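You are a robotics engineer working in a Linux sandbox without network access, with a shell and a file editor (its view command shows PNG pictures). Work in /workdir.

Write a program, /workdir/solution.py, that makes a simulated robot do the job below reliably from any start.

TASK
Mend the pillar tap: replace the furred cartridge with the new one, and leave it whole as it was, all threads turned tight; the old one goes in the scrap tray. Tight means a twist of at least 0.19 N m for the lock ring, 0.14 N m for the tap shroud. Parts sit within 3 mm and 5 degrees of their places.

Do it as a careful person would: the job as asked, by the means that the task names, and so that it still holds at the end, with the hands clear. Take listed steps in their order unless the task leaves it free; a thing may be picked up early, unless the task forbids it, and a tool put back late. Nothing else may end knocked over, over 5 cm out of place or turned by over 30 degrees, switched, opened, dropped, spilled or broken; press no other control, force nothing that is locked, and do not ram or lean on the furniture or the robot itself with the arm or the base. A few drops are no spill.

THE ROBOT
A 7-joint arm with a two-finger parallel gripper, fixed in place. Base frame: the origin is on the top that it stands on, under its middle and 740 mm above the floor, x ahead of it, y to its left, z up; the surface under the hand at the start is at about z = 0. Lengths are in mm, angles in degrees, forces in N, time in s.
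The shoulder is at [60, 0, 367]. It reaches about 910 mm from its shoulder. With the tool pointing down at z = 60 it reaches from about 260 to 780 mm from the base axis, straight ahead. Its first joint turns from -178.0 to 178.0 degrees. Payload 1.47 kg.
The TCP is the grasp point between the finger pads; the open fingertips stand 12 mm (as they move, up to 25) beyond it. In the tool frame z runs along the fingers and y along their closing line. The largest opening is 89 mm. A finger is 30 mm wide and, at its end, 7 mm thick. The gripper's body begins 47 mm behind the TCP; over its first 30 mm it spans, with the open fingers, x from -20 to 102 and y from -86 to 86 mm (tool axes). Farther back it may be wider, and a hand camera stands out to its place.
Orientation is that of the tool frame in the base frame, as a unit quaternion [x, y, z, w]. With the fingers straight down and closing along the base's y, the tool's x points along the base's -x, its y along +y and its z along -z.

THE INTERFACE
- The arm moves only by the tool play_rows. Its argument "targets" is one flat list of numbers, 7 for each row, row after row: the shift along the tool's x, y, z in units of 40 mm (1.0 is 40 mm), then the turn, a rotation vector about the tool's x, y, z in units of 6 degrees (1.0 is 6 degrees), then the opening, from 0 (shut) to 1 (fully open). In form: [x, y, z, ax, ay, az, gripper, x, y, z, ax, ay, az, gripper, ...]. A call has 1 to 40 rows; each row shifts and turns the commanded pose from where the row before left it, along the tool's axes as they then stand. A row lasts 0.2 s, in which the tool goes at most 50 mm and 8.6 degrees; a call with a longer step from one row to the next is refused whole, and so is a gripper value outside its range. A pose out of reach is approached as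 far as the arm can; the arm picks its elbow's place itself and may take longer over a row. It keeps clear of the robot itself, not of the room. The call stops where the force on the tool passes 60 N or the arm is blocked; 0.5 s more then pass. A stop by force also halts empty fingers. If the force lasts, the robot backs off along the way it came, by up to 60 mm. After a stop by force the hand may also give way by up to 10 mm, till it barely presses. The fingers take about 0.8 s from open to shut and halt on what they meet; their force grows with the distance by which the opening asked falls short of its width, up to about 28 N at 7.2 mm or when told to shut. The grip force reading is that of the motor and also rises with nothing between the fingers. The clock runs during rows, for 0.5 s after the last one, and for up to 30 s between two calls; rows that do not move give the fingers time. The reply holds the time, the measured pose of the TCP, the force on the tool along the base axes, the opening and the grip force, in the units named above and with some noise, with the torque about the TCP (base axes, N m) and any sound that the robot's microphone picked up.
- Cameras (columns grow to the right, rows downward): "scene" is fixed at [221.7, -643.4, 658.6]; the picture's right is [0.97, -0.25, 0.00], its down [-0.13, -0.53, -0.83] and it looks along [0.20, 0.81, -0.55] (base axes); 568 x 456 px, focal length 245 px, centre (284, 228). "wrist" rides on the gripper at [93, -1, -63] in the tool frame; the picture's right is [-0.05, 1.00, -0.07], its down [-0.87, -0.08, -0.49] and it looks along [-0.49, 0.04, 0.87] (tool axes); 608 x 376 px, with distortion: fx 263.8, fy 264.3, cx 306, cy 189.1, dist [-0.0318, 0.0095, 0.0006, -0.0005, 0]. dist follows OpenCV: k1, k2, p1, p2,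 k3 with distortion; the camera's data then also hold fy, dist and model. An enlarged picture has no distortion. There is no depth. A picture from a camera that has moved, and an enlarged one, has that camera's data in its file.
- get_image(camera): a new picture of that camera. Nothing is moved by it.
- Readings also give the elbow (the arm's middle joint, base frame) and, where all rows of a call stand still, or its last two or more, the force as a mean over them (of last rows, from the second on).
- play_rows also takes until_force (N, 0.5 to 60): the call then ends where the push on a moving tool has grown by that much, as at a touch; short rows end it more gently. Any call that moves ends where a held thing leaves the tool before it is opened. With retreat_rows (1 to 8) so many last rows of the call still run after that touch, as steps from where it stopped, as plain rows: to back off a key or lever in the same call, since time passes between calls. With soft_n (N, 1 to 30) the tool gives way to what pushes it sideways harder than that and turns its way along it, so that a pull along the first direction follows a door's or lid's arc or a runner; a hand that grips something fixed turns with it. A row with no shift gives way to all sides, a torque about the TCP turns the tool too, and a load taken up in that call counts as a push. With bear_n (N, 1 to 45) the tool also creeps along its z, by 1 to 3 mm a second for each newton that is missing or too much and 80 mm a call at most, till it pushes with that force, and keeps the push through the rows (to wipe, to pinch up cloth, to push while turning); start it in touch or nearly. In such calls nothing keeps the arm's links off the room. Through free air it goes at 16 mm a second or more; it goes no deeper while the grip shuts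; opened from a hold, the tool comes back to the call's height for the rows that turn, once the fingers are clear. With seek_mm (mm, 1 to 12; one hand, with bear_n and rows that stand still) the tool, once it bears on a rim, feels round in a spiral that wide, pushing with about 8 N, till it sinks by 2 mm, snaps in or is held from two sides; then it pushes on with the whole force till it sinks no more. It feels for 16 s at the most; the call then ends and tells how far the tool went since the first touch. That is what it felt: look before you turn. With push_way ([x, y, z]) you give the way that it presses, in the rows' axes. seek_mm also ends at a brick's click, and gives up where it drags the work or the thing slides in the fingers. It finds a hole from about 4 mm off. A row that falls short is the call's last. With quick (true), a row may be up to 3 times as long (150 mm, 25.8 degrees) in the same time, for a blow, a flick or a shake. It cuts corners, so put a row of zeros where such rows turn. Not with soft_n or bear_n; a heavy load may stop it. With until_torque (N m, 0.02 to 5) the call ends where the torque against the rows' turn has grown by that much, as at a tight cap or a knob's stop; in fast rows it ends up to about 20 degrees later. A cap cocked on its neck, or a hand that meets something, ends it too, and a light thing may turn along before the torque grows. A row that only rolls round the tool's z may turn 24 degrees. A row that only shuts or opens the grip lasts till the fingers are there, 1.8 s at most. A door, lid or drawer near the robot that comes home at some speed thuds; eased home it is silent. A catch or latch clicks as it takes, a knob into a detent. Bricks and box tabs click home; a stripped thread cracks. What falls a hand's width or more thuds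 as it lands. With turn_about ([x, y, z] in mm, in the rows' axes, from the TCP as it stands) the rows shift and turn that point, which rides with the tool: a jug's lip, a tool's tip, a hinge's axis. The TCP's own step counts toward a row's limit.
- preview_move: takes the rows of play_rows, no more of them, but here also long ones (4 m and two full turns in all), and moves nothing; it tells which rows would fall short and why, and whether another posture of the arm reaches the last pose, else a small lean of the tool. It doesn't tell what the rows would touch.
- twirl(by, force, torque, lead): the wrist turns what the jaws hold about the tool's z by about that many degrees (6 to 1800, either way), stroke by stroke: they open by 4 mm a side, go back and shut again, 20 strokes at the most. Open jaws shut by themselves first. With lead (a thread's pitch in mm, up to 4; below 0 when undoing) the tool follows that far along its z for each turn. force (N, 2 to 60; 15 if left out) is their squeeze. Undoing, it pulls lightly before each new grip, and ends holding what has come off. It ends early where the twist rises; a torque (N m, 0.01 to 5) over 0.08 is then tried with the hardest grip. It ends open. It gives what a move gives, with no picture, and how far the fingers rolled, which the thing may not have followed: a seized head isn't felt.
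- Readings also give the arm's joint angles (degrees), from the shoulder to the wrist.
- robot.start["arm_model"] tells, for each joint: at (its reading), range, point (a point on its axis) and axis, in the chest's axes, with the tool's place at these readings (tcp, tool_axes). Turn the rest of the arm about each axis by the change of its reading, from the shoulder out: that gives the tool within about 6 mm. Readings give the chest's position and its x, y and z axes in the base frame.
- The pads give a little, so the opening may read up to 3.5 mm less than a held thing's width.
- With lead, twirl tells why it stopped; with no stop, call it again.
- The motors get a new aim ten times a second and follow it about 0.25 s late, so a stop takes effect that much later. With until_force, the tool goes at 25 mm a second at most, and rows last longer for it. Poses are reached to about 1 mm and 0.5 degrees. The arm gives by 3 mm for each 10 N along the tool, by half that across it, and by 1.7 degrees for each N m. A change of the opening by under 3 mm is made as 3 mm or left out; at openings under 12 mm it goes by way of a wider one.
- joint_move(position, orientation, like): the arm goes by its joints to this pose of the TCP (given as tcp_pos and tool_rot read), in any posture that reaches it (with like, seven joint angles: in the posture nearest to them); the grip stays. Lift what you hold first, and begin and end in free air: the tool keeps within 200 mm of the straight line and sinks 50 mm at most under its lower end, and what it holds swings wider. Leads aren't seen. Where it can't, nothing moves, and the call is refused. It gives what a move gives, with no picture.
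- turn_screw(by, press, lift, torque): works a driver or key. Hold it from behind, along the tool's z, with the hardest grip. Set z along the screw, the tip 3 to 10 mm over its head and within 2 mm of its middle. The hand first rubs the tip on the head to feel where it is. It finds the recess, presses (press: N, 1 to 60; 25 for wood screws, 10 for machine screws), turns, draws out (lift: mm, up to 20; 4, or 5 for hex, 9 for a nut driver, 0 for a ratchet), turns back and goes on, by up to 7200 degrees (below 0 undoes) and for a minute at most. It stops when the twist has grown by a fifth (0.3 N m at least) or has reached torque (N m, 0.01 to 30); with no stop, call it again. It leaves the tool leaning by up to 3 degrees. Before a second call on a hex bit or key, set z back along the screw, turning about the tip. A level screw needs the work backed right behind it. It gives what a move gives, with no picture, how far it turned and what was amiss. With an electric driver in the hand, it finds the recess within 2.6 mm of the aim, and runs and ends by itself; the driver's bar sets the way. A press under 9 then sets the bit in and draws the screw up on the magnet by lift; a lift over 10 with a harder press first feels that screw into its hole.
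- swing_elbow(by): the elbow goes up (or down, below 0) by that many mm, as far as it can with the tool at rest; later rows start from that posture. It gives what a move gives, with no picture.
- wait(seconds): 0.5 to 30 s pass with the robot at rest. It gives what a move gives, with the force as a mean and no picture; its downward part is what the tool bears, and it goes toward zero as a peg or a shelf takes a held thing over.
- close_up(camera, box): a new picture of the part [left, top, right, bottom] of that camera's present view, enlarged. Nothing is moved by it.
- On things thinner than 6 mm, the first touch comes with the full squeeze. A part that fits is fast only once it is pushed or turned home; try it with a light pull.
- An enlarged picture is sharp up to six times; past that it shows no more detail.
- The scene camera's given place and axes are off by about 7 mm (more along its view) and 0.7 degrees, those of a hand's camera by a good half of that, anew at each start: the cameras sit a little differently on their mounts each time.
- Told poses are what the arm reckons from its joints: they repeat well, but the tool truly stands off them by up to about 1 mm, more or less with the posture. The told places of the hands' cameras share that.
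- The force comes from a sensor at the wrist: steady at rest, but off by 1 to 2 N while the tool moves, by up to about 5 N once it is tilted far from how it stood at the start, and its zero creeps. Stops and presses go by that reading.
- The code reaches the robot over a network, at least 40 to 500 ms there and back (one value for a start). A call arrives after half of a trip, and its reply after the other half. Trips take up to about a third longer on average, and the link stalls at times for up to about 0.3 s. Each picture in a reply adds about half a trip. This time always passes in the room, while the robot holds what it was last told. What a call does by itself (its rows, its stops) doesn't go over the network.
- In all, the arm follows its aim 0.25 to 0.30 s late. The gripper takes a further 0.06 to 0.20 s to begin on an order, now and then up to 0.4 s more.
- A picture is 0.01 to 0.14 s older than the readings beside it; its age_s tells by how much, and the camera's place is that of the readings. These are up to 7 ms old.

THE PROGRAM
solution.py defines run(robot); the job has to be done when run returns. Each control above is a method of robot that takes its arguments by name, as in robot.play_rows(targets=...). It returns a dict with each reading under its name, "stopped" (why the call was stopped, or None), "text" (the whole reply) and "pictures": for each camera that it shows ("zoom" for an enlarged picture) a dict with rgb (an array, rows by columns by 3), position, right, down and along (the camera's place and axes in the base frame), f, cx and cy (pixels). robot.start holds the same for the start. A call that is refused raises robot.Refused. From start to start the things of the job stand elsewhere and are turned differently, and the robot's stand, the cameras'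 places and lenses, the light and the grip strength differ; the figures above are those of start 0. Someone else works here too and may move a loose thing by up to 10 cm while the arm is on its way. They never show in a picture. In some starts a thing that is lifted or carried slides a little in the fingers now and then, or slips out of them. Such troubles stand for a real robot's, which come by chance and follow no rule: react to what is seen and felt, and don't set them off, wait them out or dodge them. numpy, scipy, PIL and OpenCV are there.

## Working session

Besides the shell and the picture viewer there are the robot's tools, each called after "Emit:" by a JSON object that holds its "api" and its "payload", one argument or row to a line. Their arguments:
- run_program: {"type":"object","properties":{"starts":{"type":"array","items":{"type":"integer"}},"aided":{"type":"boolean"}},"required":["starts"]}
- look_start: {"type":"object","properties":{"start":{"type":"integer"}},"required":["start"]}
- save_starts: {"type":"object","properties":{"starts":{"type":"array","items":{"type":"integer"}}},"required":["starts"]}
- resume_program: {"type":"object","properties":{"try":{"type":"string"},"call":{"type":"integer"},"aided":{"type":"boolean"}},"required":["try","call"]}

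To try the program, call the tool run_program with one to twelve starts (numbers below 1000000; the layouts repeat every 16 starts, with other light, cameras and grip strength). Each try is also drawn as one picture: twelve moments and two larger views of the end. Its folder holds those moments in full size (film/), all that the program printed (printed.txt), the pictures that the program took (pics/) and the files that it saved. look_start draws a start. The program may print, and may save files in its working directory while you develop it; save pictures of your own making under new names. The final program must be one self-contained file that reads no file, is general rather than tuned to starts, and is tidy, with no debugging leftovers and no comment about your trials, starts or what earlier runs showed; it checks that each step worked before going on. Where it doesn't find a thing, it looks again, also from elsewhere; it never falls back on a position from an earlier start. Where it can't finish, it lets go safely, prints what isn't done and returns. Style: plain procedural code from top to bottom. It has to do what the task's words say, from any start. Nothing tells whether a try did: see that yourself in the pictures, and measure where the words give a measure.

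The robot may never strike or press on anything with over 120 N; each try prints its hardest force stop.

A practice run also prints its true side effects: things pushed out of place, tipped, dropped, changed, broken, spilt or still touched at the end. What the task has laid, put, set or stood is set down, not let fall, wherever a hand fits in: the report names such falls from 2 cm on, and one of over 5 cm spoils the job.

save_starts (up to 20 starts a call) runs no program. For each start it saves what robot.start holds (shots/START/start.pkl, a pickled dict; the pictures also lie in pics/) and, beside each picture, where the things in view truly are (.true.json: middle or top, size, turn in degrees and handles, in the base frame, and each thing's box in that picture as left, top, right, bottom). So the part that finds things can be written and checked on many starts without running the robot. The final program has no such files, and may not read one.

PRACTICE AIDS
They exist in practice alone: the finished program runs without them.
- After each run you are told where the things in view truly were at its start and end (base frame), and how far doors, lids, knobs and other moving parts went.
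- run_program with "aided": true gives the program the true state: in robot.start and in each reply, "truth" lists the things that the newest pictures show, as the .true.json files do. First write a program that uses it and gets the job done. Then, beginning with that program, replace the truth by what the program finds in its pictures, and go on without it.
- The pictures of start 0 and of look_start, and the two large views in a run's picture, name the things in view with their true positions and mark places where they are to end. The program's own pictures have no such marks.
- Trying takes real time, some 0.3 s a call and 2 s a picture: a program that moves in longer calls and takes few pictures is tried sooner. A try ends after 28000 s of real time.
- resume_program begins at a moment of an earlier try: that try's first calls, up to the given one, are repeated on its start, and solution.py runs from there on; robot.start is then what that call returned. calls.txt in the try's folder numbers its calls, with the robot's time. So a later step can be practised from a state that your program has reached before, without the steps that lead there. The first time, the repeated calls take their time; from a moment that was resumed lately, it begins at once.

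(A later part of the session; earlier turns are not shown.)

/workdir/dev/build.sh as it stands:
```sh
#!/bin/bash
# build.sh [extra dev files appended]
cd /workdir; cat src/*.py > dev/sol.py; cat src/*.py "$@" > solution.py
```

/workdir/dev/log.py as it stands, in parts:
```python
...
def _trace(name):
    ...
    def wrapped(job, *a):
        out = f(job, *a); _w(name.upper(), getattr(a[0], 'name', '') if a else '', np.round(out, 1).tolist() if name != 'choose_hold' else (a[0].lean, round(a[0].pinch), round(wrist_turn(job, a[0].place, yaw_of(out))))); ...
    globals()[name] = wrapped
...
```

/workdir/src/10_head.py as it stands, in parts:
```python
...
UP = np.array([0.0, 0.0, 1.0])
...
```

Emit:
{"api": "run_program", "payload": {
  "starts": [0,4,7,9,10,14],
  "aided": true
}}

```text
start 0: the program ran to its end; ended at 454 s after 203 calls; force stops 0; side effects: old cartridge is still touched; picture: runs/027_start0/film.png
truly, at the start (base frame, mm): new cartridge middle [614.0, 179.0, 32.0], turned -95.0 degrees; tap shroud middle [468.0, 89.0, 128.0], turned 137.0 degrees; tap head middle [465.0, 72.0, 162.0], turned -10.0 degrees; scrap tray top [652.0, 56.0, 4.0], turned 122.0 degrees; shampoo flask middle [277.0, -57.0, 60.0], turned -4.0 degrees; scrap tray middle [652.0, 56.0, 11.0], turned 122.0 degrees
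truly, at the end (base frame, mm): new cartridge middle [614.0, 179.0, 32.0], turned -95.0 degrees; lock ring middle [327.0, 189.0, 8.0], turned -163.0 degrees; tap shroud middle [509.0, -100.0, 17.0], turned 103.0 degrees; tap head middle [423.0, -20.0, 17.0], turned 130.0 degrees; furred cartridge middle [652.0, 58.0, 89.0], turned -86.0 degrees; scrap tray top [652.0, 56.0, 4.0], turned 122.0 degrees; scrap tray middle [652.0, 56.0, 11.0], turned 122.0 degrees; leaflet middle [571.0, 366.0, 132.0], turned -8.0 degrees; shampoo flask middle [277.0, -57.0, 60.0], turned -4.0 degrees
FAILED UFuncTypeError(<ufunc 'multiply'>, 'same_kind', dtype('float64'), dtype('bool'), 2) ['carry', 'scrap', 'wrapped', 'round', '_wrapfunc', '_wrapit'] 46

start 4: the program ran to its end; ended at 417 s after 211 calls; force stops 0; side effects: old cartridge is still touched; picture: runs/027_start4/film.png
truly, at the start (base frame, mm): new cartridge middle [70.0, 599.0, 31.0], turned -175.0 degrees; tap shroud middle [126.0, 639.0, 126.0], turned -76.0 degrees; tap head middle [109.0, 634.0, 160.0], turned -76.0 degrees; scrap tray top [126.0, 362.0, 3.0], turned -88.0 degrees; scrap tray middle [126.0, 362.0, 10.0], turned -88.0 degrees; leaflet middle [347.0, 608.0, 129.0], turned -74.0 degrees
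truly, at the end (base frame, mm): lock ring middle [196.0, 489.0, 7.0], turned 143.0 degrees; tap shroud middle [-34.0, 520.0, 15.0], turned 128.0 degrees; furred cartridge middle [126.0, 359.0, 91.0], turned -81.0 degrees; scrap tray top [126.0, 362.0, 3.0], turned -88.0 degrees; scrap tray middle [126.0, 362.0, 10.0], turned -88.0 degrees; leaflet middle [347.0, 608.0, 129.0], turned -74.0 degrees
FAILED UFuncTypeError(<ufunc 'multiply'>, 'same_kind', dtype('float64'), dtype('bool'), 2) ['carry', 'scrap', 'wrapped', 'round', '_wrapfunc', '_wrapit'] 46

start 7: the program ran to its end; ended at 495 s after 211 calls; force stops 0; side effects: old cartridge is still touched; picture: runs/027_start7/film.png
truly, at the start (base frame, mm): new cartridge middle [391.0, 44.0, 29.0], turned 56.0 degrees; tap shroud middle [438.0, -16.0, 122.0], turned 36.0 degrees; tap head middle [436.0, -33.0, 156.0], turned -5.0 degrees; scrap tray top [574.0, 40.0, 2.0], turned -114.0 degrees; leaflet middle [544.0, 263.0, 134.0], turned -6.0 degrees; hand wash flask middle [228.0, 179.0, 58.0], turned 64.0 degrees; scrap tray middle [574.0, 40.0, 11.0], turned -114.0 degrees
truly, at the end (base frame, mm): lock ring middle [598.0, -156.0, 6.0], turned -47.0 degrees; tap shroud middle [498.0, -197.0, 14.0], turned 176.0 degrees; tap head middle [403.0, -162.0, 15.0], turned 16.0 degrees; furred cartridge middle [578.0, 40.0, 89.0], turned 61.0 degrees; scrap tray top [574.0, 40.0, 2.0], turned -114.0 degrees; scrap tray middle [574.0, 40.0, 11.0], turned -114.0 degrees; leaflet middle [544.0, 263.0, 134.0], turned -6.0 degrees; hand wash flask middle [228.0, 179.0, 58.0], turned 64.0 degrees; shampoo flask middle [308.0, -258.0, 58.0], turned -31.0 degrees
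FAILED UFuncTypeError(<ufunc 'multiply'>, 'same_kind', dtype('float64'), dtype('bool'), 2) ['carry', 'scrap', 'wrapped', 'round', '_wrapfunc', '_wrapit'] 46

start 9: the program ran to its end; ended at 409 s after 190 calls; force stops 0; side effects: old cartridge is still touched; picture: runs/027_start9/film.png
truly, at the start (base frame, mm): new cartridge middle [494.0, 367.0, 30.0], turned -50.0 degrees; tap shroud middle [505.0, 270.0, 120.0], turned -141.0 degrees; tap head middle [508.0, 254.0, 152.0], turned 11.0 degrees; scrap tray top [717.0, 214.0, 4.0], turned 22.0 degrees; hand wash flask middle [241.0, 388.0, 60.0], turned 48.0 degrees; shampoo flask middle [381.0, 4.0, 60.0], turned 47.0 degrees
truly, at the end (base frame, mm): new cartridge middle [494.0, 367.0, 30.0], turned -50.0 degrees; lock ring middle [355.0, 230.0, 7.0], turned -5.0 degrees; tap shroud middle [405.0, 140.0, 15.0], turned 42.0 degrees; tap head middle [525.0, 152.0, 16.0], turned 141.0 degrees; furred cartridge middle [721.0, 214.0, 88.0], turned -1.0 degrees; scrap tray top [717.0, 214.0, 4.0], turned 22.0 degrees; scrap tray middle [717.0, 214.0, 13.0], turned 22.0 degrees; leaflet middle [576.0, 571.0, 140.0], turned 3.0 degrees; shampoo flask middle [381.0, 4.0, 60.0], turned 47.0 degrees
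FAILED UFuncTypeError(<ufunc 'multiply'>, 'same_kind', dtype('float64'), dtype('bool'), 2) ['carry', 'scrap', 'wrapped', 'round', '_wrapfunc', '_wrapit'] 46

start 10: the program ran to its end; ended at 385 s after 187 calls; force stops 0; side effects: old cartridge is still touched; picture: runs/027_start10/film.png
truly, at the start (base frame, mm): new cartridge middle [405.0, 153.0, 22.0], turned 162.0 degrees; tap shroud middle [470.0, 264.0, 111.0], turned 101.0 degrees; tap head middle [474.0, 248.0, 143.0], turned 13.0 degrees; scrap tray top [742.0, 305.0, -4.0], turned 30.0 degrees; shampoo flask middle [400.0, 51.0, 52.0], turned 18.0 degrees; leaflet middle [496.0, 482.0, 116.0], turned 14.0 degrees
truly, at the end (base frame, mm): new cartridge middle [405.0, 153.0, 22.0], turned 162.0 degrees; lock ring middle [630.0, 134.0, -1.0], turned 27.0 degrees; tap shroud middle [321.0, 223.0, 7.0], turned -60.0 degrees; tap head middle [504.0, 111.0, 8.0], turned -82.0 degrees; furred cartridge middle [707.0, 295.0, 80.0], turned -65.0 degrees; scrap tray top [742.0, 305.0, -4.0], turned 30.0 degrees; scrap tray middle [742.0, 305.0, 4.0], turned 30.0 degrees; leaflet middle [496.0, 482.0, 116.0], turned 14.0 degrees; shampoo flask middle [400.0, 51.0, 52.0], turned 18.0 degrees
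FAILED UFuncTypeError(<ufunc 'multiply'>, 'same_kind', dtype('float64'), dtype('bool'), 2) ['carry', 'scrap', 'wrapped', 'round', '_wrapfunc', '_wrapit'] 46

start 14: the program ran to its end; ended at 410 s after 211 calls; force stops 0; side effects: old cartridge is still touched; picture: runs/027_start14/film.png
truly, at the start (base frame, mm): new cartridge middle [315.0, -324.0, 28.0], turned -162.0 degrees; tap shroud middle [434.0, -279.0, 125.0], turned -155.0 degrees; tap head middle [437.0, -261.0, 160.0], turned 169.0 degrees; scrap tray top [192.0, -306.0, -1.0], turned 151.0 degrees
truly, at the end (base frame, mm): new cartridge middle [315.0, -324.0, 28.0], turned -162.0 degrees; lock ring middle [603.0, -238.0, 3.0], turned -127.0 degrees; tap shroud middle [394.0, -79.0, 12.0], turned 89.0 degrees; tap head middle [477.0, -132.0, 12.0], turned 170.0 degrees; furred cartridge middle [186.0, -305.0, 86.0], turned 169.0 degrees; scrap tray top [192.0, -306.0, -1.0], turned 151.0 degrees; scrap tray middle [192.0, -306.0, 7.0], turned 151.0 degrees; leaflet middle [353.0, -553.0, 135.0], turned 163.0 degrees
FAILED UFuncTypeError(<ufunc 'multiply'>, 'same_kind', dtype('float64'), dtype('bool'), 2) ['carry', 'scrap', 'wrapped', 'round', '_wrapfunc', '_wrapit'] 46
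```

```bash
cd /workdir && sed -i 's/np.round(out, 1).tolist() if name/np.round(np.array(out, float), 1).tolist() if name/' dev/log.py && dev/build.sh dev/log.py
```

```text
(no output)
```

Emit:
{"api": "run_program", "payload": {
  "starts": [0,4,7,9,10,14],
  "aided": true
}}

```text
start 0: the program ran to its end; ended at 1160 s after 556 calls; force stops 0; side effects: none; picture: runs/028_start0/film.png
truly, at the start (base frame, mm): new cartridge middle [614.0, 179.0, 32.0], turned -95.0 degrees; tap shroud middle [468.0, 89.0, 128.0], turned 137.0 degrees; tap head middle [465.0, 72.0, 162.0], turned -10.0 degrees; scrap tray top [652.0, 56.0, 4.0], turned 122.0 degrees; shampoo flask middle [277.0, -57.0, 60.0], turned -4.0 degrees; scrap tray middle [652.0, 56.0, 11.0], turned 122.0 degrees
truly, at the end (base frame, mm): new cartridge middle [468.0, 89.0, 133.0], turned 93.0 degrees; tap shroud middle [468.0, 89.0, 128.0], turned 48.0 degrees; tap head middle [332.0, 9.0, 17.0], turned 131.0 degrees; furred cartridge middle [653.0, 58.0, 36.0], turned -86.0 degrees; scrap tray top [653.0, 56.0, 4.0], turned 122.0 degrees; shampoo flask middle [277.0, -57.0, 60.0], turned -4.0 degrees; hand wash flask middle [182.0, 321.0, 60.0], turned 38.0 degrees
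Trying again, as the new cartridge slipped
Trying again, as the head is no longer where it was
Trying again, as the hand cannot get at the head
Trying again, as the hand cannot get at the head
Trying again, as the hand cannot get at the head
Trying again, as the hand cannot get at the head
Stopped, as the hand cannot get at the head. Not done: snap on the head.

start 4: the program ran to its end; ended at 1216 s after 631 calls; force stops 0; side effects: none; picture: runs/028_start4/film.png
truly, at the start (base frame, mm): new cartridge middle [70.0, 599.0, 31.0], turned -175.0 degrees; tap shroud middle [126.0, 639.0, 126.0], turned -76.0 degrees; tap head middle [109.0, 634.0, 160.0], turned -76.0 degrees; scrap tray top [126.0, 362.0, 3.0], turned -88.0 degrees; scrap tray middle [126.0, 362.0, 10.0], turned -88.0 degrees; leaflet middle [347.0, 608.0, 129.0], turned -74.0 degrees
truly, at the end (base frame, mm): tap shroud middle [126.0, 639.0, 126.0], turned 51.0 degrees; tap head middle [109.0, 635.0, 160.0], turned -77.0 degrees; furred cartridge middle [126.0, 359.0, 35.0], turned -80.0 degrees; scrap tray top [126.0, 362.0, 3.0], turned -88.0 degrees; leaflet middle [347.0, 608.0, 129.0], turned -74.0 degrees; shampoo flask middle [-109.0, 772.0, 59.0], turned -62.0 degrees; scrap tray middle [126.0, 362.0, 10.0], turned -88.0 degrees; hand wash flask middle [264.0, 924.0, 59.0], turned -84.0 degrees
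Trying again, as the new cartridge is no longer where it was
Trying again, as the new cartridge is no longer where it was
Trying again, as the new cartridge is no longer where it was
Trying again, as the new cartridge is no longer where it was
Trying again, as the head is no longer where it was
The tap is mended.

start 7: the program ran to its end; ended at 1346 s after 601 calls; force stops 0; side effects: none; picture: runs/028_start7/film.png
truly, at the start (base frame, mm): new cartridge middle [391.0, 44.0, 29.0], turned 56.0 degrees; tap shroud middle [438.0, -16.0, 122.0], turned 36.0 degrees; tap head middle [436.0, -33.0, 156.0], turned -5.0 degrees; scrap tray top [574.0, 40.0, 2.0], turned -114.0 degrees; leaflet middle [544.0, 263.0, 134.0], turned -6.0 degrees; hand wash flask middle [228.0, 179.0, 58.0], turned 64.0 degrees; scrap tray middle [574.0, 40.0, 11.0], turned -114.0 degrees
truly, at the end (base frame, mm): tap shroud middle [438.0, -16.0, 122.0], turned 91.0 degrees; tap head middle [436.0, -33.0, 156.0], turned -5.0 degrees; furred cartridge middle [577.0, 38.0, 34.0], turned 60.0 degrees; scrap tray top [574.0, 40.0, 2.0], turned -114.0 degrees; scrap tray middle [574.0, 40.0, 11.0], turned -114.0 degrees; leaflet middle [544.0, 263.0, 134.0], turned -6.0 degrees; hand wash flask middle [228.0, 179.0, 58.0], turned 64.0 degrees; shampoo flask middle [308.0, -258.0, 58.0], turned -31.0 degrees
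Trying again, as the lever does not point as it did
Trying again, as the lever does not point as it did
The tap is mended.

start 9: the program ran to its end; ended at 976 s after 473 calls; force stops 0; side effects: none; picture: runs/028_start9/film.png
truly, at the start (base frame, mm): new cartridge middle [494.0, 367.0, 30.0], turned -50.0 degrees; tap shroud middle [505.0, 270.0, 120.0], turned -141.0 degrees; tap head middle [508.0, 254.0, 152.0], turned 11.0 degrees; scrap tray top [717.0, 214.0, 4.0], turned 22.0 degrees; hand wash flask middle [241.0, 388.0, 60.0], turned 48.0 degrees; shampoo flask middle [381.0, 4.0, 60.0], turned 47.0 degrees
truly, at the end (base frame, mm): tap shroud middle [505.0, 270.0, 119.0], turned -179.0 degrees; tap head middle [509.0, 254.0, 152.0], turned 12.0 degrees; furred cartridge middle [721.0, 213.0, 34.0], turned -1.0 degrees; scrap tray top [717.0, 214.0, 4.0], turned 22.0 degrees; leaflet middle [576.0, 571.0, 140.0], turned 3.0 degrees; hand wash flask middle [241.0, 388.0, 60.0], turned 48.0 degrees; scrap tray middle [717.0, 214.0, 13.0], turned 22.0 degrees; shampoo flask middle [381.0, 4.0, 60.0], turned 47.0 degrees
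The tap is mended.

start 10: the program ran to its end; ended at 898 s after 461 calls; force stops 0; side effects: none; picture: runs/028_start10/film.png
truly, at the start (base frame, mm): new cartridge middle [405.0, 153.0, 22.0], turned 162.0 degrees; tap shroud middle [470.0, 264.0, 111.0], turned 101.0 degrees; tap head middle [474.0, 248.0, 143.0], turned 13.0 degrees; scrap tray top [742.0, 305.0, -4.0], turned 30.0 degrees; shampoo flask middle [400.0, 51.0, 52.0], turned 18.0 degrees; leaflet middle [496.0, 482.0, 116.0], turned 14.0 degrees
truly, at the end (base frame, mm): tap shroud middle [470.0, 264.0, 111.0], turned 40.0 degrees; tap head middle [474.0, 248.0, 143.0], turned 15.0 degrees; furred cartridge middle [699.0, 305.0, 26.0], turned -23.0 degrees; scrap tray top [742.0, 305.0, -4.0], turned 30.0 degrees; leaflet middle [496.0, 482.0, 116.0], turned 14.0 degrees; shampoo flask middle [400.0, 51.0, 52.0], turned 18.0 degrees
The tap is mended.

start 14: the program ran to its end; ended at 932 s after 505 calls; force stops 0; side effects: none; picture: runs/028_start14/film.png
truly, at the start (base frame, mm): new cartridge middle [315.0, -324.0, 28.0], turned -162.0 degrees; tap shroud middle [434.0, -279.0, 125.0], turned -155.0 degrees; tap head middle [437.0, -261.0, 160.0], turned 169.0 degrees; scrap tray top [192.0, -306.0, -1.0], turned 151.0 degrees
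truly, at the end (base frame, mm): tap shroud middle [434.0, -279.0, 125.0], turned 169.0 degrees; tap head middle [437.0, -261.0, 160.0], turned 169.0 degrees; furred cartridge middle [189.0, -307.0, 32.0], turned 171.0 degrees; scrap tray top [193.0, -307.0, -1.0], turned 151.0 degrees; shampoo flask middle [601.0, -119.0, 55.0], turned -144.0 degrees; leaflet middle [353.0, -553.0, 135.0], turned 163.0 degrees; scrap tray middle [193.0, -307.0, 7.0], turned 151.0 degrees; hand wash flask middle [685.0, -444.0, 55.0], turned -171.0 degrees
The tap is mended.
```

```bash
cd /workdir && cat > dev/ev.sh <<'E'
#!/bin/bash
# ev.sh rundir [pattern]: event lines with the call number
awk '/^#/{n=$1} !/^#/{print n, $0}' /workdir/runs/$1/log.txt | grep -E "${2:-.}" | sed -E 's/ +/ /g; s/\[0\. 0\. 1\.\]/UP/; s/\. / /g; s/\.\]/]/g; s/\.0([],])/\1/g; s/\[ /[/g' | cut -c1-170
E
chmod +x dev/ev.sh; for s in 0 4 7; do echo == $s; dev/ev.sh 028_start$s; done; for s in 9 10 14; do echo == $s;  dev/ev.sh 028_start$s 'TAP|LAST|LOWER|head'; done
```

```text
== 0
#50 CHOOSE_HOLD head (0, 10, 83)
#71 CHOOSE_HOLD shroud (0, 10, -90)
#109 CHOOSE_HOLD lock ring (0, 8, -90)
#179 CHOOSE_HOLD furred cartridge (0, 40, 90)
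#202 TRAY_SHOWS 1.0
#208 TRAY_SHOWS 1.0
#217 SIGHT new cartridge [613 177 0] -> 0.72 [614.3 178.1 0 ] UP true [614, 179, 32] -95.0 0
#217 CHOOSE_HOLD new cartridge (0, 40, -110)
#221 LAST LOOK 0.76 [0.5 -1 0 ]
#221 STILL_THERE new cartridge 1.0
#239 SIGHT new cartridge [614 178 0] -> 0.73 [606.2 176 0 ] UP true [606, 177, 32] -100.0 0
#239 CHOOSE_HOLD new cartridge (0, 40, -110)
#243 LAST LOOK 0.76 [0.5 -0.5 0 ]
#243 STILL_THERE new cartridge 1.0
#255 SLID new cartridge -1.8
#255 LOWER_ON new cartridge 27.3
#295 SIGHT new cartridge [469 89 0] -> 0.64 TAP [-0.5 -0.25 -1.75] UP true [468, 89, 133] 93.0 0
#304 SIGHT lock ring [329 189 0] -> 0.73 [328.8 190.6 0 ] UP true [328, 190, 8] -161.0 0
#304 CHOOSE_HOLD lock ring (0, 8, 90)
#308 LAST LOOK 0.79 [0 0 0]
#308 STILL_THERE lock ring 1.0
#320 SLID lock ring 2.5
#324 SLID lock ring 3.5
#324 LOWER_ON lock ring 5.1
#375 TIGHTEN lock ring 1.0
#385 SIGHT lock ring [469 89 0] -> 0.69 TAP [0 0 -0.25] UP true [468, 89, 129] 118.0 0
#394 SIGHT shroud [509 -101 0] -> 0.60 [508.7 -101.1 0 ] UP true [508, -101, 17] 103.0 0
#394 CHOOSE_HOLD shroud (0, 10, -100)
#398 LAST LOOK 0.67 [0 0 0]
#398 STILL_THERE shroud 1.0
#410 SLID shroud -0.2
#410 LOWER_ON shroud 2.3
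#448 TIGHTEN shroud 1.0
#458 SIGHT shroud [469 89 0] -> 0.63 TAP [0 0 0] UP true [468, 89, 128] 48.0 0
#467 SIGHT head [409 -31 0] -> 0.61 [408.5 -30.1 0 ] UP lever 139.0 true [422, -19, 17] 130.0 0
#467 CHOOSE_HOLD head (0, 10, -121)
#471 LAST LOOK 0.12 [7 4 0]
#471 STILL_THERE head 0.0
#483 SIGHT head [408 -30 0] -> 0.09 [381.4 -7.4 0 ] [0.12 -0.99 0 ] lever -116.6 true [332, 9, 17] 131.0 0
#499 CHANGED_PLACES [[303.7, -13.1, 0], [654.7, 55.9, 4], [510.7, 79.9, 43], [414.7, 88.9, 43], [495.7, 532.9, 0]]
#508 SIGHT head [304 -13 0] -> 0.60 [318.8 -1.6 0 ] UP lever 139.8 true [332, 9, 17] 131.0 0
#519 SIGHT head [330 12 0] -> 0.60 [318.4 -1.7 0 ] UP lever 139.8 true [332, 9, 17] 131.0 0
#530 SIGHT head [330 -12 0] -> 0.60 [318.5 -1.5 0 ] UP lever 139.6 true [332, 9, 17] 131.0 0
#541 SIGHT head [328 12 0] -> 0.60 [318.4 -1.5 0 ] UP lever 139.6 true [332, 9, 17] 131.0 0
#552 SIGHT head [330 -13 0] -> 0.61 [318.6 -1.6 0 ] UP lever 139.8 true [332, 9, 17] 131.0 0
== 4
#50 CHOOSE_HOLD head (0, 10, 90)
#71 CHOOSE_HOLD shroud (0, 10, -90)
#125 CHOOSE_HOLD lock ring (0, 7, -90)
#187 CHOOSE_HOLD furred cartridge (0, 39, 90)
#210 TRAY_SHOWS 1.0
#216 TRAY_SHOWS 1.0
#225 SIGHT new cartridge [70 602 -2] -> 0.52 [70 598.5 -1.7] UP true [70, 599, 31] -175.0 0
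#225 CHOOSE_HOLD new cartridge (0, 56, -110)
#229 LAST LOOK 0.24 [6 7 0]
#229 STILL_THERE new cartridge 0.0
#241 SIGHT new cartridge [64 601 -2] -> 0.52 [70 598.6 -1.7] UP true [70, 599, 31] -175.0 0
#241 CHOOSE_HOLD new cartridge (0, 56, -110)
#245 LAST LOOK 0.24 [-4 8 0]
#245 STILL_THERE new cartridge 0.0
#257 SIGHT new cartridge [63 601 -2] -> 0.53 [69.9 598.8 -1.7] UP true [70, 599, 31] -175.0 0
#257 CHOOSE_HOLD new cartridge (0, 56, -110)
#261 LAST LOOK 0.24 [6.5 6.5 0 ]
#261 STILL_THERE new cartridge 0.0
#273 SIGHT new cartridge [64 601 -2] -> 0.52 [70.1 598.6 -1.7] UP true [70, 599, 31] -175.0 0
#273 CHOOSE_HOLD new cartridge (0, 56, -110)
#277 LAST LOOK 0.23 [-3 8 0]
#277 STILL_THERE new cartridge 0.0
#289 SIGHT new cartridge [64 601 -2] -> 0.53 [70.2 598.7 -1.7] UP true [70, 599, 31] -175.0 0
#289 CHOOSE_HOLD new cartridge (0, 56, 70)
#293 LAST LOOK 0.76 [0 -0.5 0 ]
#293 STILL_THERE new cartridge 1.0
#314 SIGHT new cartridge [-4 418 -2] -> 0.67 [-5 417.2 -1.7] UP true [-5, 418, 31] -145.0 0
#314 CHOOSE_HOLD new cartridge (0, 39, 90)
#318 LAST LOOK 0.76 [0 0.5 0 ]
#318 STILL_THERE new cartridge 1.0
#331 SLID new cartridge -0.2
#331 LOWER_ON new cartridge 0.2
#370 SIGHT new cartridge [126 638 -2] -> 0.62 TAP [0 -0.25 -1 ] UP true [126, 638, 131] -159.0 0
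#379 SIGHT lock ring [196 488 -2] -> 0.81 [195.8 488.8 -1.7] UP true [196, 489, 7] 143.0 0
#379 CHOOSE_HOLD lock ring (0, 7, 120)
#383 LAST LOOK 0.85 [0 0 0]
#383 STILL_THERE lock ring 1.0
#395 SLID lock ring 0.5
#395 LOWER_ON lock ring 4.7
#452 TIGHTEN lock ring 1.0
#462 SIGHT lock ring [126 638 -2] -> 0.70 TAP [0 0.25 -0.5 ] UP true [126, 639, 127] -55.0 0
#471 SIGHT shroud [-44 518 -2] -> 0.64 [-44 517.6 -1.7] UP true [-44, 518, 15] 60.0 0
#471 CHOOSE_HOLD shroud (0, 10, 30)
#475 LAST LOOK 0.72 [0 0 0]
#475 STILL_THERE shroud 1.0
#487 SLID shroud 0.2
#487 LOWER_ON shroud 2.6
#520 TIGHTEN shroud 1.0
#530 SIGHT shroud [126 638 -2] -> 0.58 TAP [0 0 0] UP true [126, 639, 126] 51.0 0
#539 SIGHT head [-24 628 -2] -> 0.64 [-24.9 628.6 -1.7] UP lever 14.0 true [-40, 621, 16] -63.0 0
#539 CHOOSE_HOLD head (0, 10, 91)
#543 LAST LOOK 0.13 [-8 -7.5 0 ]
#543 STILL_THERE head 0.0
#555 SIGHT head [-24 629 -2] -> 0.16 [-47.2 604.7 -1.7] [0.97 -0.24 0 ] lever -35.2 true [-103, 593, 16] -62.0 0
#571 CHANGED_PLACES [[-105, 593.1, -1.7], [126, 359.1, 2.3], [-75, 596.1, -1.7], [273, 929.1, -1.7], [108, 683.1, 40.9], [120, 614.1, 40.9], [-327, 788.1, -1.7], [-285, 8
#580 SIGHT head [-105 593 -2] -> 0.65 [-87.7 600.5 -1.7] UP lever 15.0 true [-103, 593, 16] -62.0 0
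#580 CHOOSE_HOLD head (0, 10, 85)
#584 LAST LOOK 0.70 [0 0 0]
#584 STILL_THERE head 1.0
#597 SLID head -1.0
#597 LOWER_ON head 1.6
#608 SIGHT head [126 638 -2] -> 0.58 TAP [0 0.25 1 ] UP lever -1.4 true [109, 635, 161] -77.0 0
#629 SIGHT head [126 638 -2] -> 0.56 TAP [0 0 0] UP lever -1.2 true [109, 635, 160] -77.0 0
== 7
#50 CHOOSE_HOLD head (0, 10, 88)
#71 CHOOSE_HOLD shroud (0, 10, -90)
#125 CHOOSE_HOLD lock ring (0, 7, -90)
#187 CHOOSE_HOLD furred cartridge (0, 38, 90)
#210 TRAY_SHOWS 1.0
#216 TRAY_SHOWS 1.0
#225 SIGHT new cartridge [390 44 -2] -> 0.68 [391.7 44 -1.9] UP true [391, 44, 29] 56.0 0
#225 CHOOSE_HOLD new cartridge (0, 54, -100)
#229 LAST LOOK 0.66 [-0.5 0 0 ]
#229 STILL_THERE new cartridge 1.0
#250 SIGHT new cartridge [428 -286 -2] -> 0.70 [428.8 -285.4 -1.9] UP true [428, -285, 29] -114.0 0
#250 CHOOSE_HOLD new cartridge (0, 38, 30)
#254 LAST LOOK 0.78 [-1 0 0]
#254 STILL_THERE new cartridge 1.0
#266 SLID new cartridge -0.8
#270 SLID new cartridge 0.2
#270 LOWER_ON new cartridge 0.3
#296 SIGHT new cartridge [438 -16 -2] -> 0.66 TAP [-0.5 0.25 -1.75] UP true [437, -16, 127] -14.0 0
#305 SIGHT lock ring [598 -156 -2] -> 0.69 [598.7 -157 -1.9] UP true [598, -157, 6] -53.0 0
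#305 CHOOSE_HOLD lock ring (0, 7, -30)
#309 LAST LOOK 0.74 [0 0 0]
#309 STILL_THERE lock ring 1.0
#321 SLID lock ring -1.0
#321 LOWER_ON lock ring 5.2
#363 TIGHTEN lock ring 1.0
#373 SIGHT lock ring [438 -16 -2] -> 0.70 TAP [0.25 0.25 -0.5 ] UP true [438, -16, 123] 144.0 0
#382 SIGHT shroud [498 -196 -2] -> 0.66 [499.4 -196.1 -1.9] UP true [499, -196, 14] 176.0 0
#382 CHOOSE_HOLD shroud (0, 10, 70)
#387 LAST LOOK 0.78 [-0.5 -0.5 0 ]
#387 STILL_THERE shroud 1.0
#399 SLID shroud -1.8
#403 SLID shroud -0.8
#403 LOWER_ON shroud 4.0
#438 TIGHTEN shroud 1.0
#448 SIGHT shroud [438 -16 -2] -> 0.61 TAP [0 0 0] UP true [438, -16, 122] 91.0 0
#457 SIGHT head [398 -146 -2] -> 0.61 [398.7 -146.3 -1.9] UP lever 22.6 true [403, -162, 15] 17.0 0
#457 CHOOSE_HOLD head (0, 10, 131)
#461 LAST LOOK 0.66 [-0.5 0.5 0 ]
#461 STILL_THERE head 1.0
#473 SLID head 0.2
#473 LOWER_ON head 3.1
#484 SIGHT head [438 -16 -2] -> 0.61 TAP [0 0.5 1 ] UP lever -4.8 true [435, -32, 157] -10.0 0
#495 SIGHT head [428 -39 -2] -> 0.61 TAP [0 0.5 1.25] UP lever -4.6 true [435, -32, 157] -10.0 0
#495 CHOOSE_HOLD head (0, 10, 83)
#516 SLID head 15.5
#516 LOWER_ON head 1.2
#527 SIGHT head [438 -16 -2] -> 0.61 TAP [0.25 0 1 ] UP lever 4.4 true [438, -33, 157] 0.0 0
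#538 SIGHT head [429 -40 -2] -> 0.61 TAP [0.25 0 1 ] UP lever 4.4 true [438, -33, 157] 0.0 0
#538 CHOOSE_HOLD head (0, 10, 92)
#559 SLID head 0.2
#559 LOWER_ON head 0.9
#570 SIGHT head [438 -16 -2] -> 0.62 TAP [0.25 0.25 1.25] UP lever 0.6 true [437, -33, 157] -5.0 0
#599 SIGHT head [438 -16 -2] -> 0.61 TAP [0 0 0.25] UP lever 0.8 true [436, -33, 156] -5.0 0
== 9
#50 CHOOSE_HOLD head (0, 9, 86)
#212 LAST LOOK 0.70 [-0.5 0.5 0 ]
#225 LOWER_ON new cartridge 1.4
#254 SIGHT new cartridge [506 270 -0] -> 0.56 TAP [-0.25 -0.25 -2 ] UP true [505, 269, 124] 111.0 0
#267 LAST LOOK 0.79 [0 0.5 0 ]
#279 LOWER_ON lock ring 3.7
#335 SIGHT lock ring [506 270 -0] -> 0.64 TAP [0 0.25 -0.25] UP true [505, 270, 121] 123.0 0
#348 LAST LOOK 0.68 [0 0 0]
#360 LOWER_ON shroud 2.8
#412 SIGHT shroud [506 270 -0] -> 0.57 TAP [0 0.25 -0.25] UP true [505, 270, 119] -179.0 0
#421 SIGHT head [516 140 -0] -> 0.62 [515.5 139.2 -0.2] UP lever 129.8 true [525, 152, 16] 142.0 0
#421 CHOOSE_HOLD head (0, 9, -130)
#425 LAST LOOK 0.71 [0 0.5 0 ]
#425 STILL_THERE head 1.0
#437 SLID head 0.5
#437 LOWER_ON head 1.4
#449 SIGHT head [506 270 -0] -> 0.60 TAP [0 0 1.25] UP lever 0.6 true [509, 254, 153] 12.0 0
#471 SIGHT head [506 270 -0] -> 0.59 TAP [0 0.25 0.25] UP lever 0.4 true [509, 254, 152] 12.0 0
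== 10
#50 CHOOSE_HOLD head (0, 9, 86)
#204 LAST LOOK 0.77 [-0.5 -0.5 0 ]
#217 LOWER_ON new cartridge -0.4
#248 SIGHT new cartridge [470 264 -9] -> 0.65 TAP [-0.75 0.25 -0.75] UP true [469, 264, 116] -180.0 0
#261 LAST LOOK 0.77 [-0.5 0 0 ]
#273 LOWER_ON lock ring 3.7
#326 SIGHT lock ring [470 264 -9] -> 0.68 TAP [0 0 0] UP true [470, 264, 112] 24.0 0
#339 LAST LOOK 0.71 [0 0 0]
#351 LOWER_ON shroud 1.9
#395 SIGHT shroud [470 264 -9] -> 0.62 TAP [0 0.25 0 ] UP true [470, 264, 111] 40.0 0
#404 SIGHT head [490 124 -9] -> 0.62 [491.3 123 -8.6] UP lever -103.8 true [475, 123, 8] -90.0 0
#404 CHOOSE_HOLD head (0, 9, -1)
#408 LAST LOOK 0.68 [-0.5 0 0 ]
#408 STILL_THERE head 1.0
#420 SLID head 0.5
#420 LOWER_ON head 0.7
#431 SIGHT head [470 264 -9] -> 0.60 TAP [0.5 -0.25 1.5 ] UP lever 1.4 true [475, 248, 145] 15.0 0
#459 SIGHT head [470 264 -9] -> 0.59 TAP [0 0.25 -0.25] UP lever 1.6 true [474, 248, 143] 15.0 0
== 14
#49 CHOOSE_HOLD head (0, 10, 86)
#230 LAST LOOK 0.77 [0.5 0 0 ]
#242 LOWER_ON new cartridge 27.7
#283 SIGHT new cartridge [433 -279 -5] -> 0.63 TAP [-0.5 0.5 -1.25] UP true [433, -278, 130] 53.0 0
#296 LAST LOOK 0.68 [0 1 0]
#308 LOWER_ON lock ring 5.0
#372 SIGHT lock ring [433 -279 -5] -> 0.64 TAP [0 0 -0.5] UP true [434, -279, 126] -77.0 0
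#385 LAST LOOK 0.72 [1 -0.5 0 ]
#397 LOWER_ON shroud 2.5
#443 SIGHT shroud [433 -279 -5] -> 0.59 TAP [0 0 0] UP true [434, -279, 125] 169.0 0
#452 SIGHT head [473 -149 -5] -> 0.62 [473.6 -148.4 -5 ] UP lever 0.6 true [477, -131, 12] 170.0 0
#452 CHOOSE_HOLD head (0, 10, 70)
#456 LAST LOOK 0.70 [0.5 0.5 0 ]
#456 STILL_THERE head 1.0
#468 SLID head 1.5
#468 LOWER_ON head 0.8
#479 SIGHT head [433 -279 -5] -> 0.58 TAP [-0.25 0.25 0.75] UP lever 0.0 true [437, -261, 161] 169.0 0
#503 SIGHT head [433 -279 -5] -> 0.57 TAP [0.25 0 -0.25] UP lever 0.2 true [437, -261, 160] 169.0 0
```

```bash
cd /workdir && cat > dev/lg.sh <<'E'
#!/bin/bash
# lg.sh rundir from to
awk -v a=$2 -v b=$3 '/^#/{n=substr($1,2)+0} n>=a&&n<=b' /workdir/runs/$1/log.txt | sed -E 's/^(#[0-9]+) [0-9]+ carry>/\1 /; s/>shift//; s/grasp>grasp/grasp/; s/ +/ /g; s/, /,/g; s/stopped in row [0-9]+: the (force|torque)[^|]*/STOP /' | { if [ -z "$4" ]; then sed -E 's/ J \[[^]]*\]//'; else cat; fi; } | cut -c1-190
E
chmod +x dev/lg.sh; dev/lg.sh 028_start4 329 360; dev/lg.sh 028_start7 463 475;  dev/lg.sh 028_start7 498 517
```

```text
#329 push_in>lower_on p [125.9,638.9,219.1] y-5.7 F [-0.2,0.2,-0.2] T -0.01 w 15.9 | 
#330 push_in>lower_on>touch_down p [125.6,638.6,159.2] y-5.7 F [-0.2,0.3,1.1] T -0.01 w 15.9 | new cartridge [127,639,132] y-160 t1 in(-1,1,27)
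#331 push_in>lower_on>touch_down p [125.4,638.9,158.2] y-5.7 F [-0.2,0.5,0.9] T -0.01 w 15.9 STOP | new cartridge [126,639,131] y-160 t1 in(-1,0,27)
SLID new cartridge -0.2
LOWER_ON new cartridge 0.2
#333 push_in><genexpr>>ease p [125.4,639.0,158.2] y-5.7 F [-0.3,-1.2,3.8] T 0.0 w 15.9 | lock ring [196,489,7] y143 t0
#334 push_in><genexpr>>ease p [125.2,639.0,158.1] y-5.7 F [0.2,-2.1,7.8] T 0.0 w 15.9 | new cartridge [126,639,131] y-160 t0 in(-1,0,27)
#335 push_in><genexpr>>ease p [125.3,639.1,158.1] y-5.7 F [-0.3,-2.4,10.3] T -0.01 w 15.9 | new cartridge [126,639,131] y-159 t0 in(-1,0,27)
#336 push_in><genexpr>>ease p [125.1,639.3,158.0] y-5.7 F [-0.6,-5.5,15.1] T -0.01 w 15.9 | 
#337 push_in><genexpr>>ease p [125.1,639.2,157.9] y-5.7 F [-0.4,-4.6,17.3] T -0.01 w 15.9 | 
#338 push_in><genexpr>>ease p [125.1,639.1,157.9] y-5.7 F [-0.3,-2.5,18.8] T -0.03 w 15.9 | 
#339 push_in><genexpr>>ease p [125.1,639.1,157.9] y-5.7 F [-0.3,-5.8,23.7] T -0.03 w 15.9 | 
#340 push_in><genexpr>>ease p [125.1,639.0,157.8] y-5.8 F [-0.5,-4.3,25.2] T -0.03 w 15.9 | 
#341 push_in><genexpr>>ease p [125.1,638.9,157.8] y-5.8 F [0.1,-6.0,29.3] T -0.03 w 15.9 | 
#342 push_in><genexpr>>ease p [125.2,638.9,156.5] y-5.8 F [-0.7,-6.1,31.0] T -0.04 w 15.9 | 
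#343 push_in><genexpr>>ease p [125.0,638.6,155.7] y-5.7 F [-0.7,-4.0,32.5] T -0.03 w 15.9 | 
#344 push_in><genexpr>>ease p [125.0,638.6,155.6] y-5.7 F [0.1,-3.6,34.6] T -0.03 w 15.9 | 
#345 push_in><genexpr>>ease p [125.0,638.5,155.4] y-5.8 F [-0.6,-4.6,38.5] T -0.04 w 15.9 | 
#346 push_in><genexpr>>ease p [125.0,638.5,155.3] y-5.8 F [0.0,-4.7,41.1] T -0.03 w 15.9 | 
#347 push_in>ease p [125.0,638.4,155.2] y-5.8 F [0.0,1.4,36.3] T -0.02 w 15.9 | 
#348 push_in>ease p [125.0,638.3,155.2] y-5.8 F [0.0,3.0,33.3] T -0.02 w 15.9 | 
#349 push_in>ease p [125.0,638.4,155.2] y-5.7 F [0.1,2.3,31.1] T -0.02 w 15.9 | 
#350 push_in>ease p [125.0,638.4,155.2] y-5.7 F [0.1,3.8,28.1] T -0.01 w 15.9 | 
#351 push_in>ease p [125.0,638.4,155.2] y-5.8 F [-0.6,4.1,25.5] T -0.06 w 15.9 | 
#352 push_in>ease p [125.0,638.4,155.2] y-5.8 F [0.1,4.5,23.0] T -0.03 w 15.9 | 
#353 push_in>ease p [125.0,638.5,155.2] y-5.8 F [0.2,2.6,21.2] T -0.01 w 15.9 | 
#354 push_in>ease p [125.2,638.7,155.2] y-5.8 F [-0.5,2.3,18.9] T -0.03 w 15.9 | 
#355 push_in>ease p [125.3,638.4,155.2] y-5.8 F [-0.5,4.0,15.7] T -0.04 w 15.9 | 
#356 push_in>ease p [125.2,638.0,155.2] y-5.8 F [0.1,3.8,13.3] T -0.02 w 15.9 | 
#357 push_in>ease p [125.2,637.7,155.2] y-5.8 F [0.1,1.7,11.7] T -0.03 w 15.9 | new cartridge [126,638,131] y-159 t0 in(-1,-0,24)
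#358 push_in>ease p [125.3,637.6,155.2] y-5.7 F [-0.4,1.9,9.3] T -0.03 w 15.9 | 
#359 push_in>ease p [125.3,637.7,155.2] y-5.7 F [0.2,3.0,6.4] T -0.01 w 15.9 | 
#360 push_in>ease p [125.3,637.7,155.2] y-5.7 F [-0.4,3.5,3.9] T -0.02 w 15.9 | 
#463 pick_up>arrive p [399.1,-146.5,33.4] y-72.2 F [0.3,0.3,0.7] T 0.02 w 57.5 | 
#464 pick_up>arrive p [399.0,-146.2,26.8] y-72.2 F [0.1,0.5,0.7] T 0.01 w 57.5 | 
#465 pick_up>grasp p [399.1,-146.2,27.0] y-72.2 F [0.2,0.3,0.7] T 0.01 w 57.5 | 
#466 pick_up>grasp>set_jaws p [399.0,-146.3,27.0] y-72.2 F [0.1,0.2,0.9] T 0.0 w 45.6 | tap head [404,-162,15] y17 t0 in(-16,-0,12)
#467 pick_up>rise p [397.8,-145.3,56.5] y-72.2 F [-0.1,0.2,-0.8] T 0.01 w 45.6 | tap head [402,-161,44] y17 t0 in(-16,-1,13)
#468 snap_on>lower_on>travel>rise p [397.3,-145.5,243.1] y-72.2 F [0.5,0.1,-0.9] T 0.02 w 45.6 | tap head [401,-162,230] y12 t1 in(-17,-1,13)
#469 snap_on>lower_on>travel>move p [438.2,-15.8,243.6] y-94.6 F [0.1,0.2,-0.8] T 0.01 w 45.6 | tap head [435,-32,231] y-10 t1 in(-16,-2,13)
#470 snap_on>lower_on>arrive p [438.1,-16.4,233.4] y-95.0 F [0.1,0.1,-1.1] T 0.02 w 45.6 | tap head [435,-33,220] y-11 t1 in(-17,-2,13)
#471 snap_on>lower_on>arrive p [438.1,-16.1,228.0] y-94.5 F [0.2,0.2,-0.9] T 0.01 w 45.6 | tap head [435,-32,215] y-10 t1 in(-16,-2,13)
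#472 snap_on>lower_on p [438.1,-16.0,228.1] y-94.5 F [0.2,0.1,-0.8] T 0.01 w 45.6 | 
#473 snap_on>lower_on>touch_down p [438.1,-16.2,170.9] y-94.5 F [-0.1,-0.4,-0.8] T 0.01 w 45.6 STOP | new cartridge [438,-16,127] y-13 t1 in(0,-0,44); tap head [435,-33,158] y-10 t1 in(-17,-
SLID head 0.2
LOWER_ON head 3.1
#475 snap_on>check_seated>let_go>set_jaws p [438.4,-16.1,171.0] y-94.5 F [0.1,-0.1,0.2] T 0.01 w 59.2 | tap head [435,-32,157] y-10 t0 in(-16,-2,14)
#498 pick_up>arrive p [437.8,-15.3,175.1] y-99.3 F [0.2,0.8,0.7] T 0.01 w 59.2 | 
#499 pick_up>arrive p [437.7,-16.1,169.0] y-99.4 F [0.0,0.3,0.7] T 0.01 w 59.2 | 
#500 pick_up>grasp p [437.8,-16.1,169.2] y-99.4 F [0.1,0.4,0.7] T 0.0 w 59.2 | 
#501 pick_up>grasp>set_jaws p [437.8,-16.1,169.2] y-99.4 F [-0.0,0.4,0.8] T 0.01 w 45.6 | 
#502 pick_up>pull_out>ease p [437.9,-15.9,170.5] y-99.4 F [0.2,0.1,-0.9] T 0.01 w 45.6 | tap head [435,-32,158] y-10 t0 in(-16,-0,13)
#503 pick_up>pull_out>ease p [437.5,-16.3,173.0] y-99.4 F [0.0,0.3,-0.9] T 0.01 w 45.6 | new cartridge [438,-16,127] y-13 t0 in(1,0,46); tap head [435,-32,161] y-10 t0 in(-16,0,12)
#504 pick_up>pull_out>ease p [438.1,-16.3,176.2] y-99.4 F [0.0,0.4,-1.0] T 0.01 w 45.6 | tap head [435,-33,164] y-10 t0 in(-17,-0,12)
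#505 pick_up>pull_out>ease p [438.1,-16.4,178.6] y-99.4 F [-0.1,0.5,-1.0] T 0.01 w 45.6 | tap head [435,-33,166] y-10 t0 in(-17,-0,13)
#506 pick_up>pull_out>ease p [438.4,-15.3,181.0] y-99.4 F [-0.3,0.1,-1.0] T 0.0 w 45.6 | new cartridge [438,-16,127] y-14 t1 in(-1,-0,54); tap head [435,-32,169] y-10 t0 in(-17,-1,12)
#507 pick_up>pull_out>ease p [438.4,-16.3,184.3] y-99.4 F [-0.1,0.3,0.7] T 0.01 w 45.6 | new cartridge [438,-16,127] y-13 t0 in(0,-0,57); tap head [437,-33,157] y-5 t0 in(-17,1,27)
#508 pick_up>pull_out>ease p [438.1,-16.4,186.0] y-99.4 F [0.1,0.3,-1.1] T 0.01 w 45.6 | tap head [437,-33,158] y-5 t0 in(-16,2,28)
#509 pick_up>pull_out>ease p [437.9,-16.6,188.3] y-99.4 F [0.1,0.3,-1.0] T 0.01 w 45.6 | tap head [436,-33,161] y-5 t0 in(-16,1,27)
#510 pick_up>pull_out>ease p [437.8,-16.3,190.9] y-99.4 F [0.0,0.4,-1.2] T 0.01 w 45.6 | tap head [436,-33,163] y-5 t0 in(-17,1,28)
#511 snap_on>lower_on>travel>rise p [436.9,-16.0,243.3] y-99.3 F [0.2,0.2,-1.1] T 0.01 w 45.6 | tap head [436,-33,216] y-5 t0 in(-17,2,27)
#512 snap_on>lower_on>travel>move p [438.2,-16.3,243.0] y-94.9 F [0.1,0.3,-0.8] T 0.01 w 45.6 | tap head [438,-33,215] y0 t1 in(-17,1,28)
#513 snap_on>lower_on>arrive p [438.4,-16.0,233.5] y-94.9 F [0.1,0.4,-1.0] T 0.01 w 45.6 | tap head [438,-33,206] y0 t0 in(-17,1,28)
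#514 snap_on>lower_on>arrive p [438.5,-16.2,228.0] y-94.9 F [0.2,0.3,-0.9] T 0.02 w 45.6 | tap head [438,-33,200] y0 t1 in(-17,1,28)
#515 snap_on>lower_on p [438.4,-16.2,228.1] y-94.9 F [0.1,0.2,-1.1] T 0.02 w 45.6 | 
#516 snap_on>lower_on>touch_down p [438.1,-16.3,184.3] y-94.9 F [-0.4,0.2,0.8] T 0.02 w 45.6 STOP | tap head [438,-33,157] y0 t0 in(-17,1,27)
SLID head 15.5
LOWER_ON head 1.2
```

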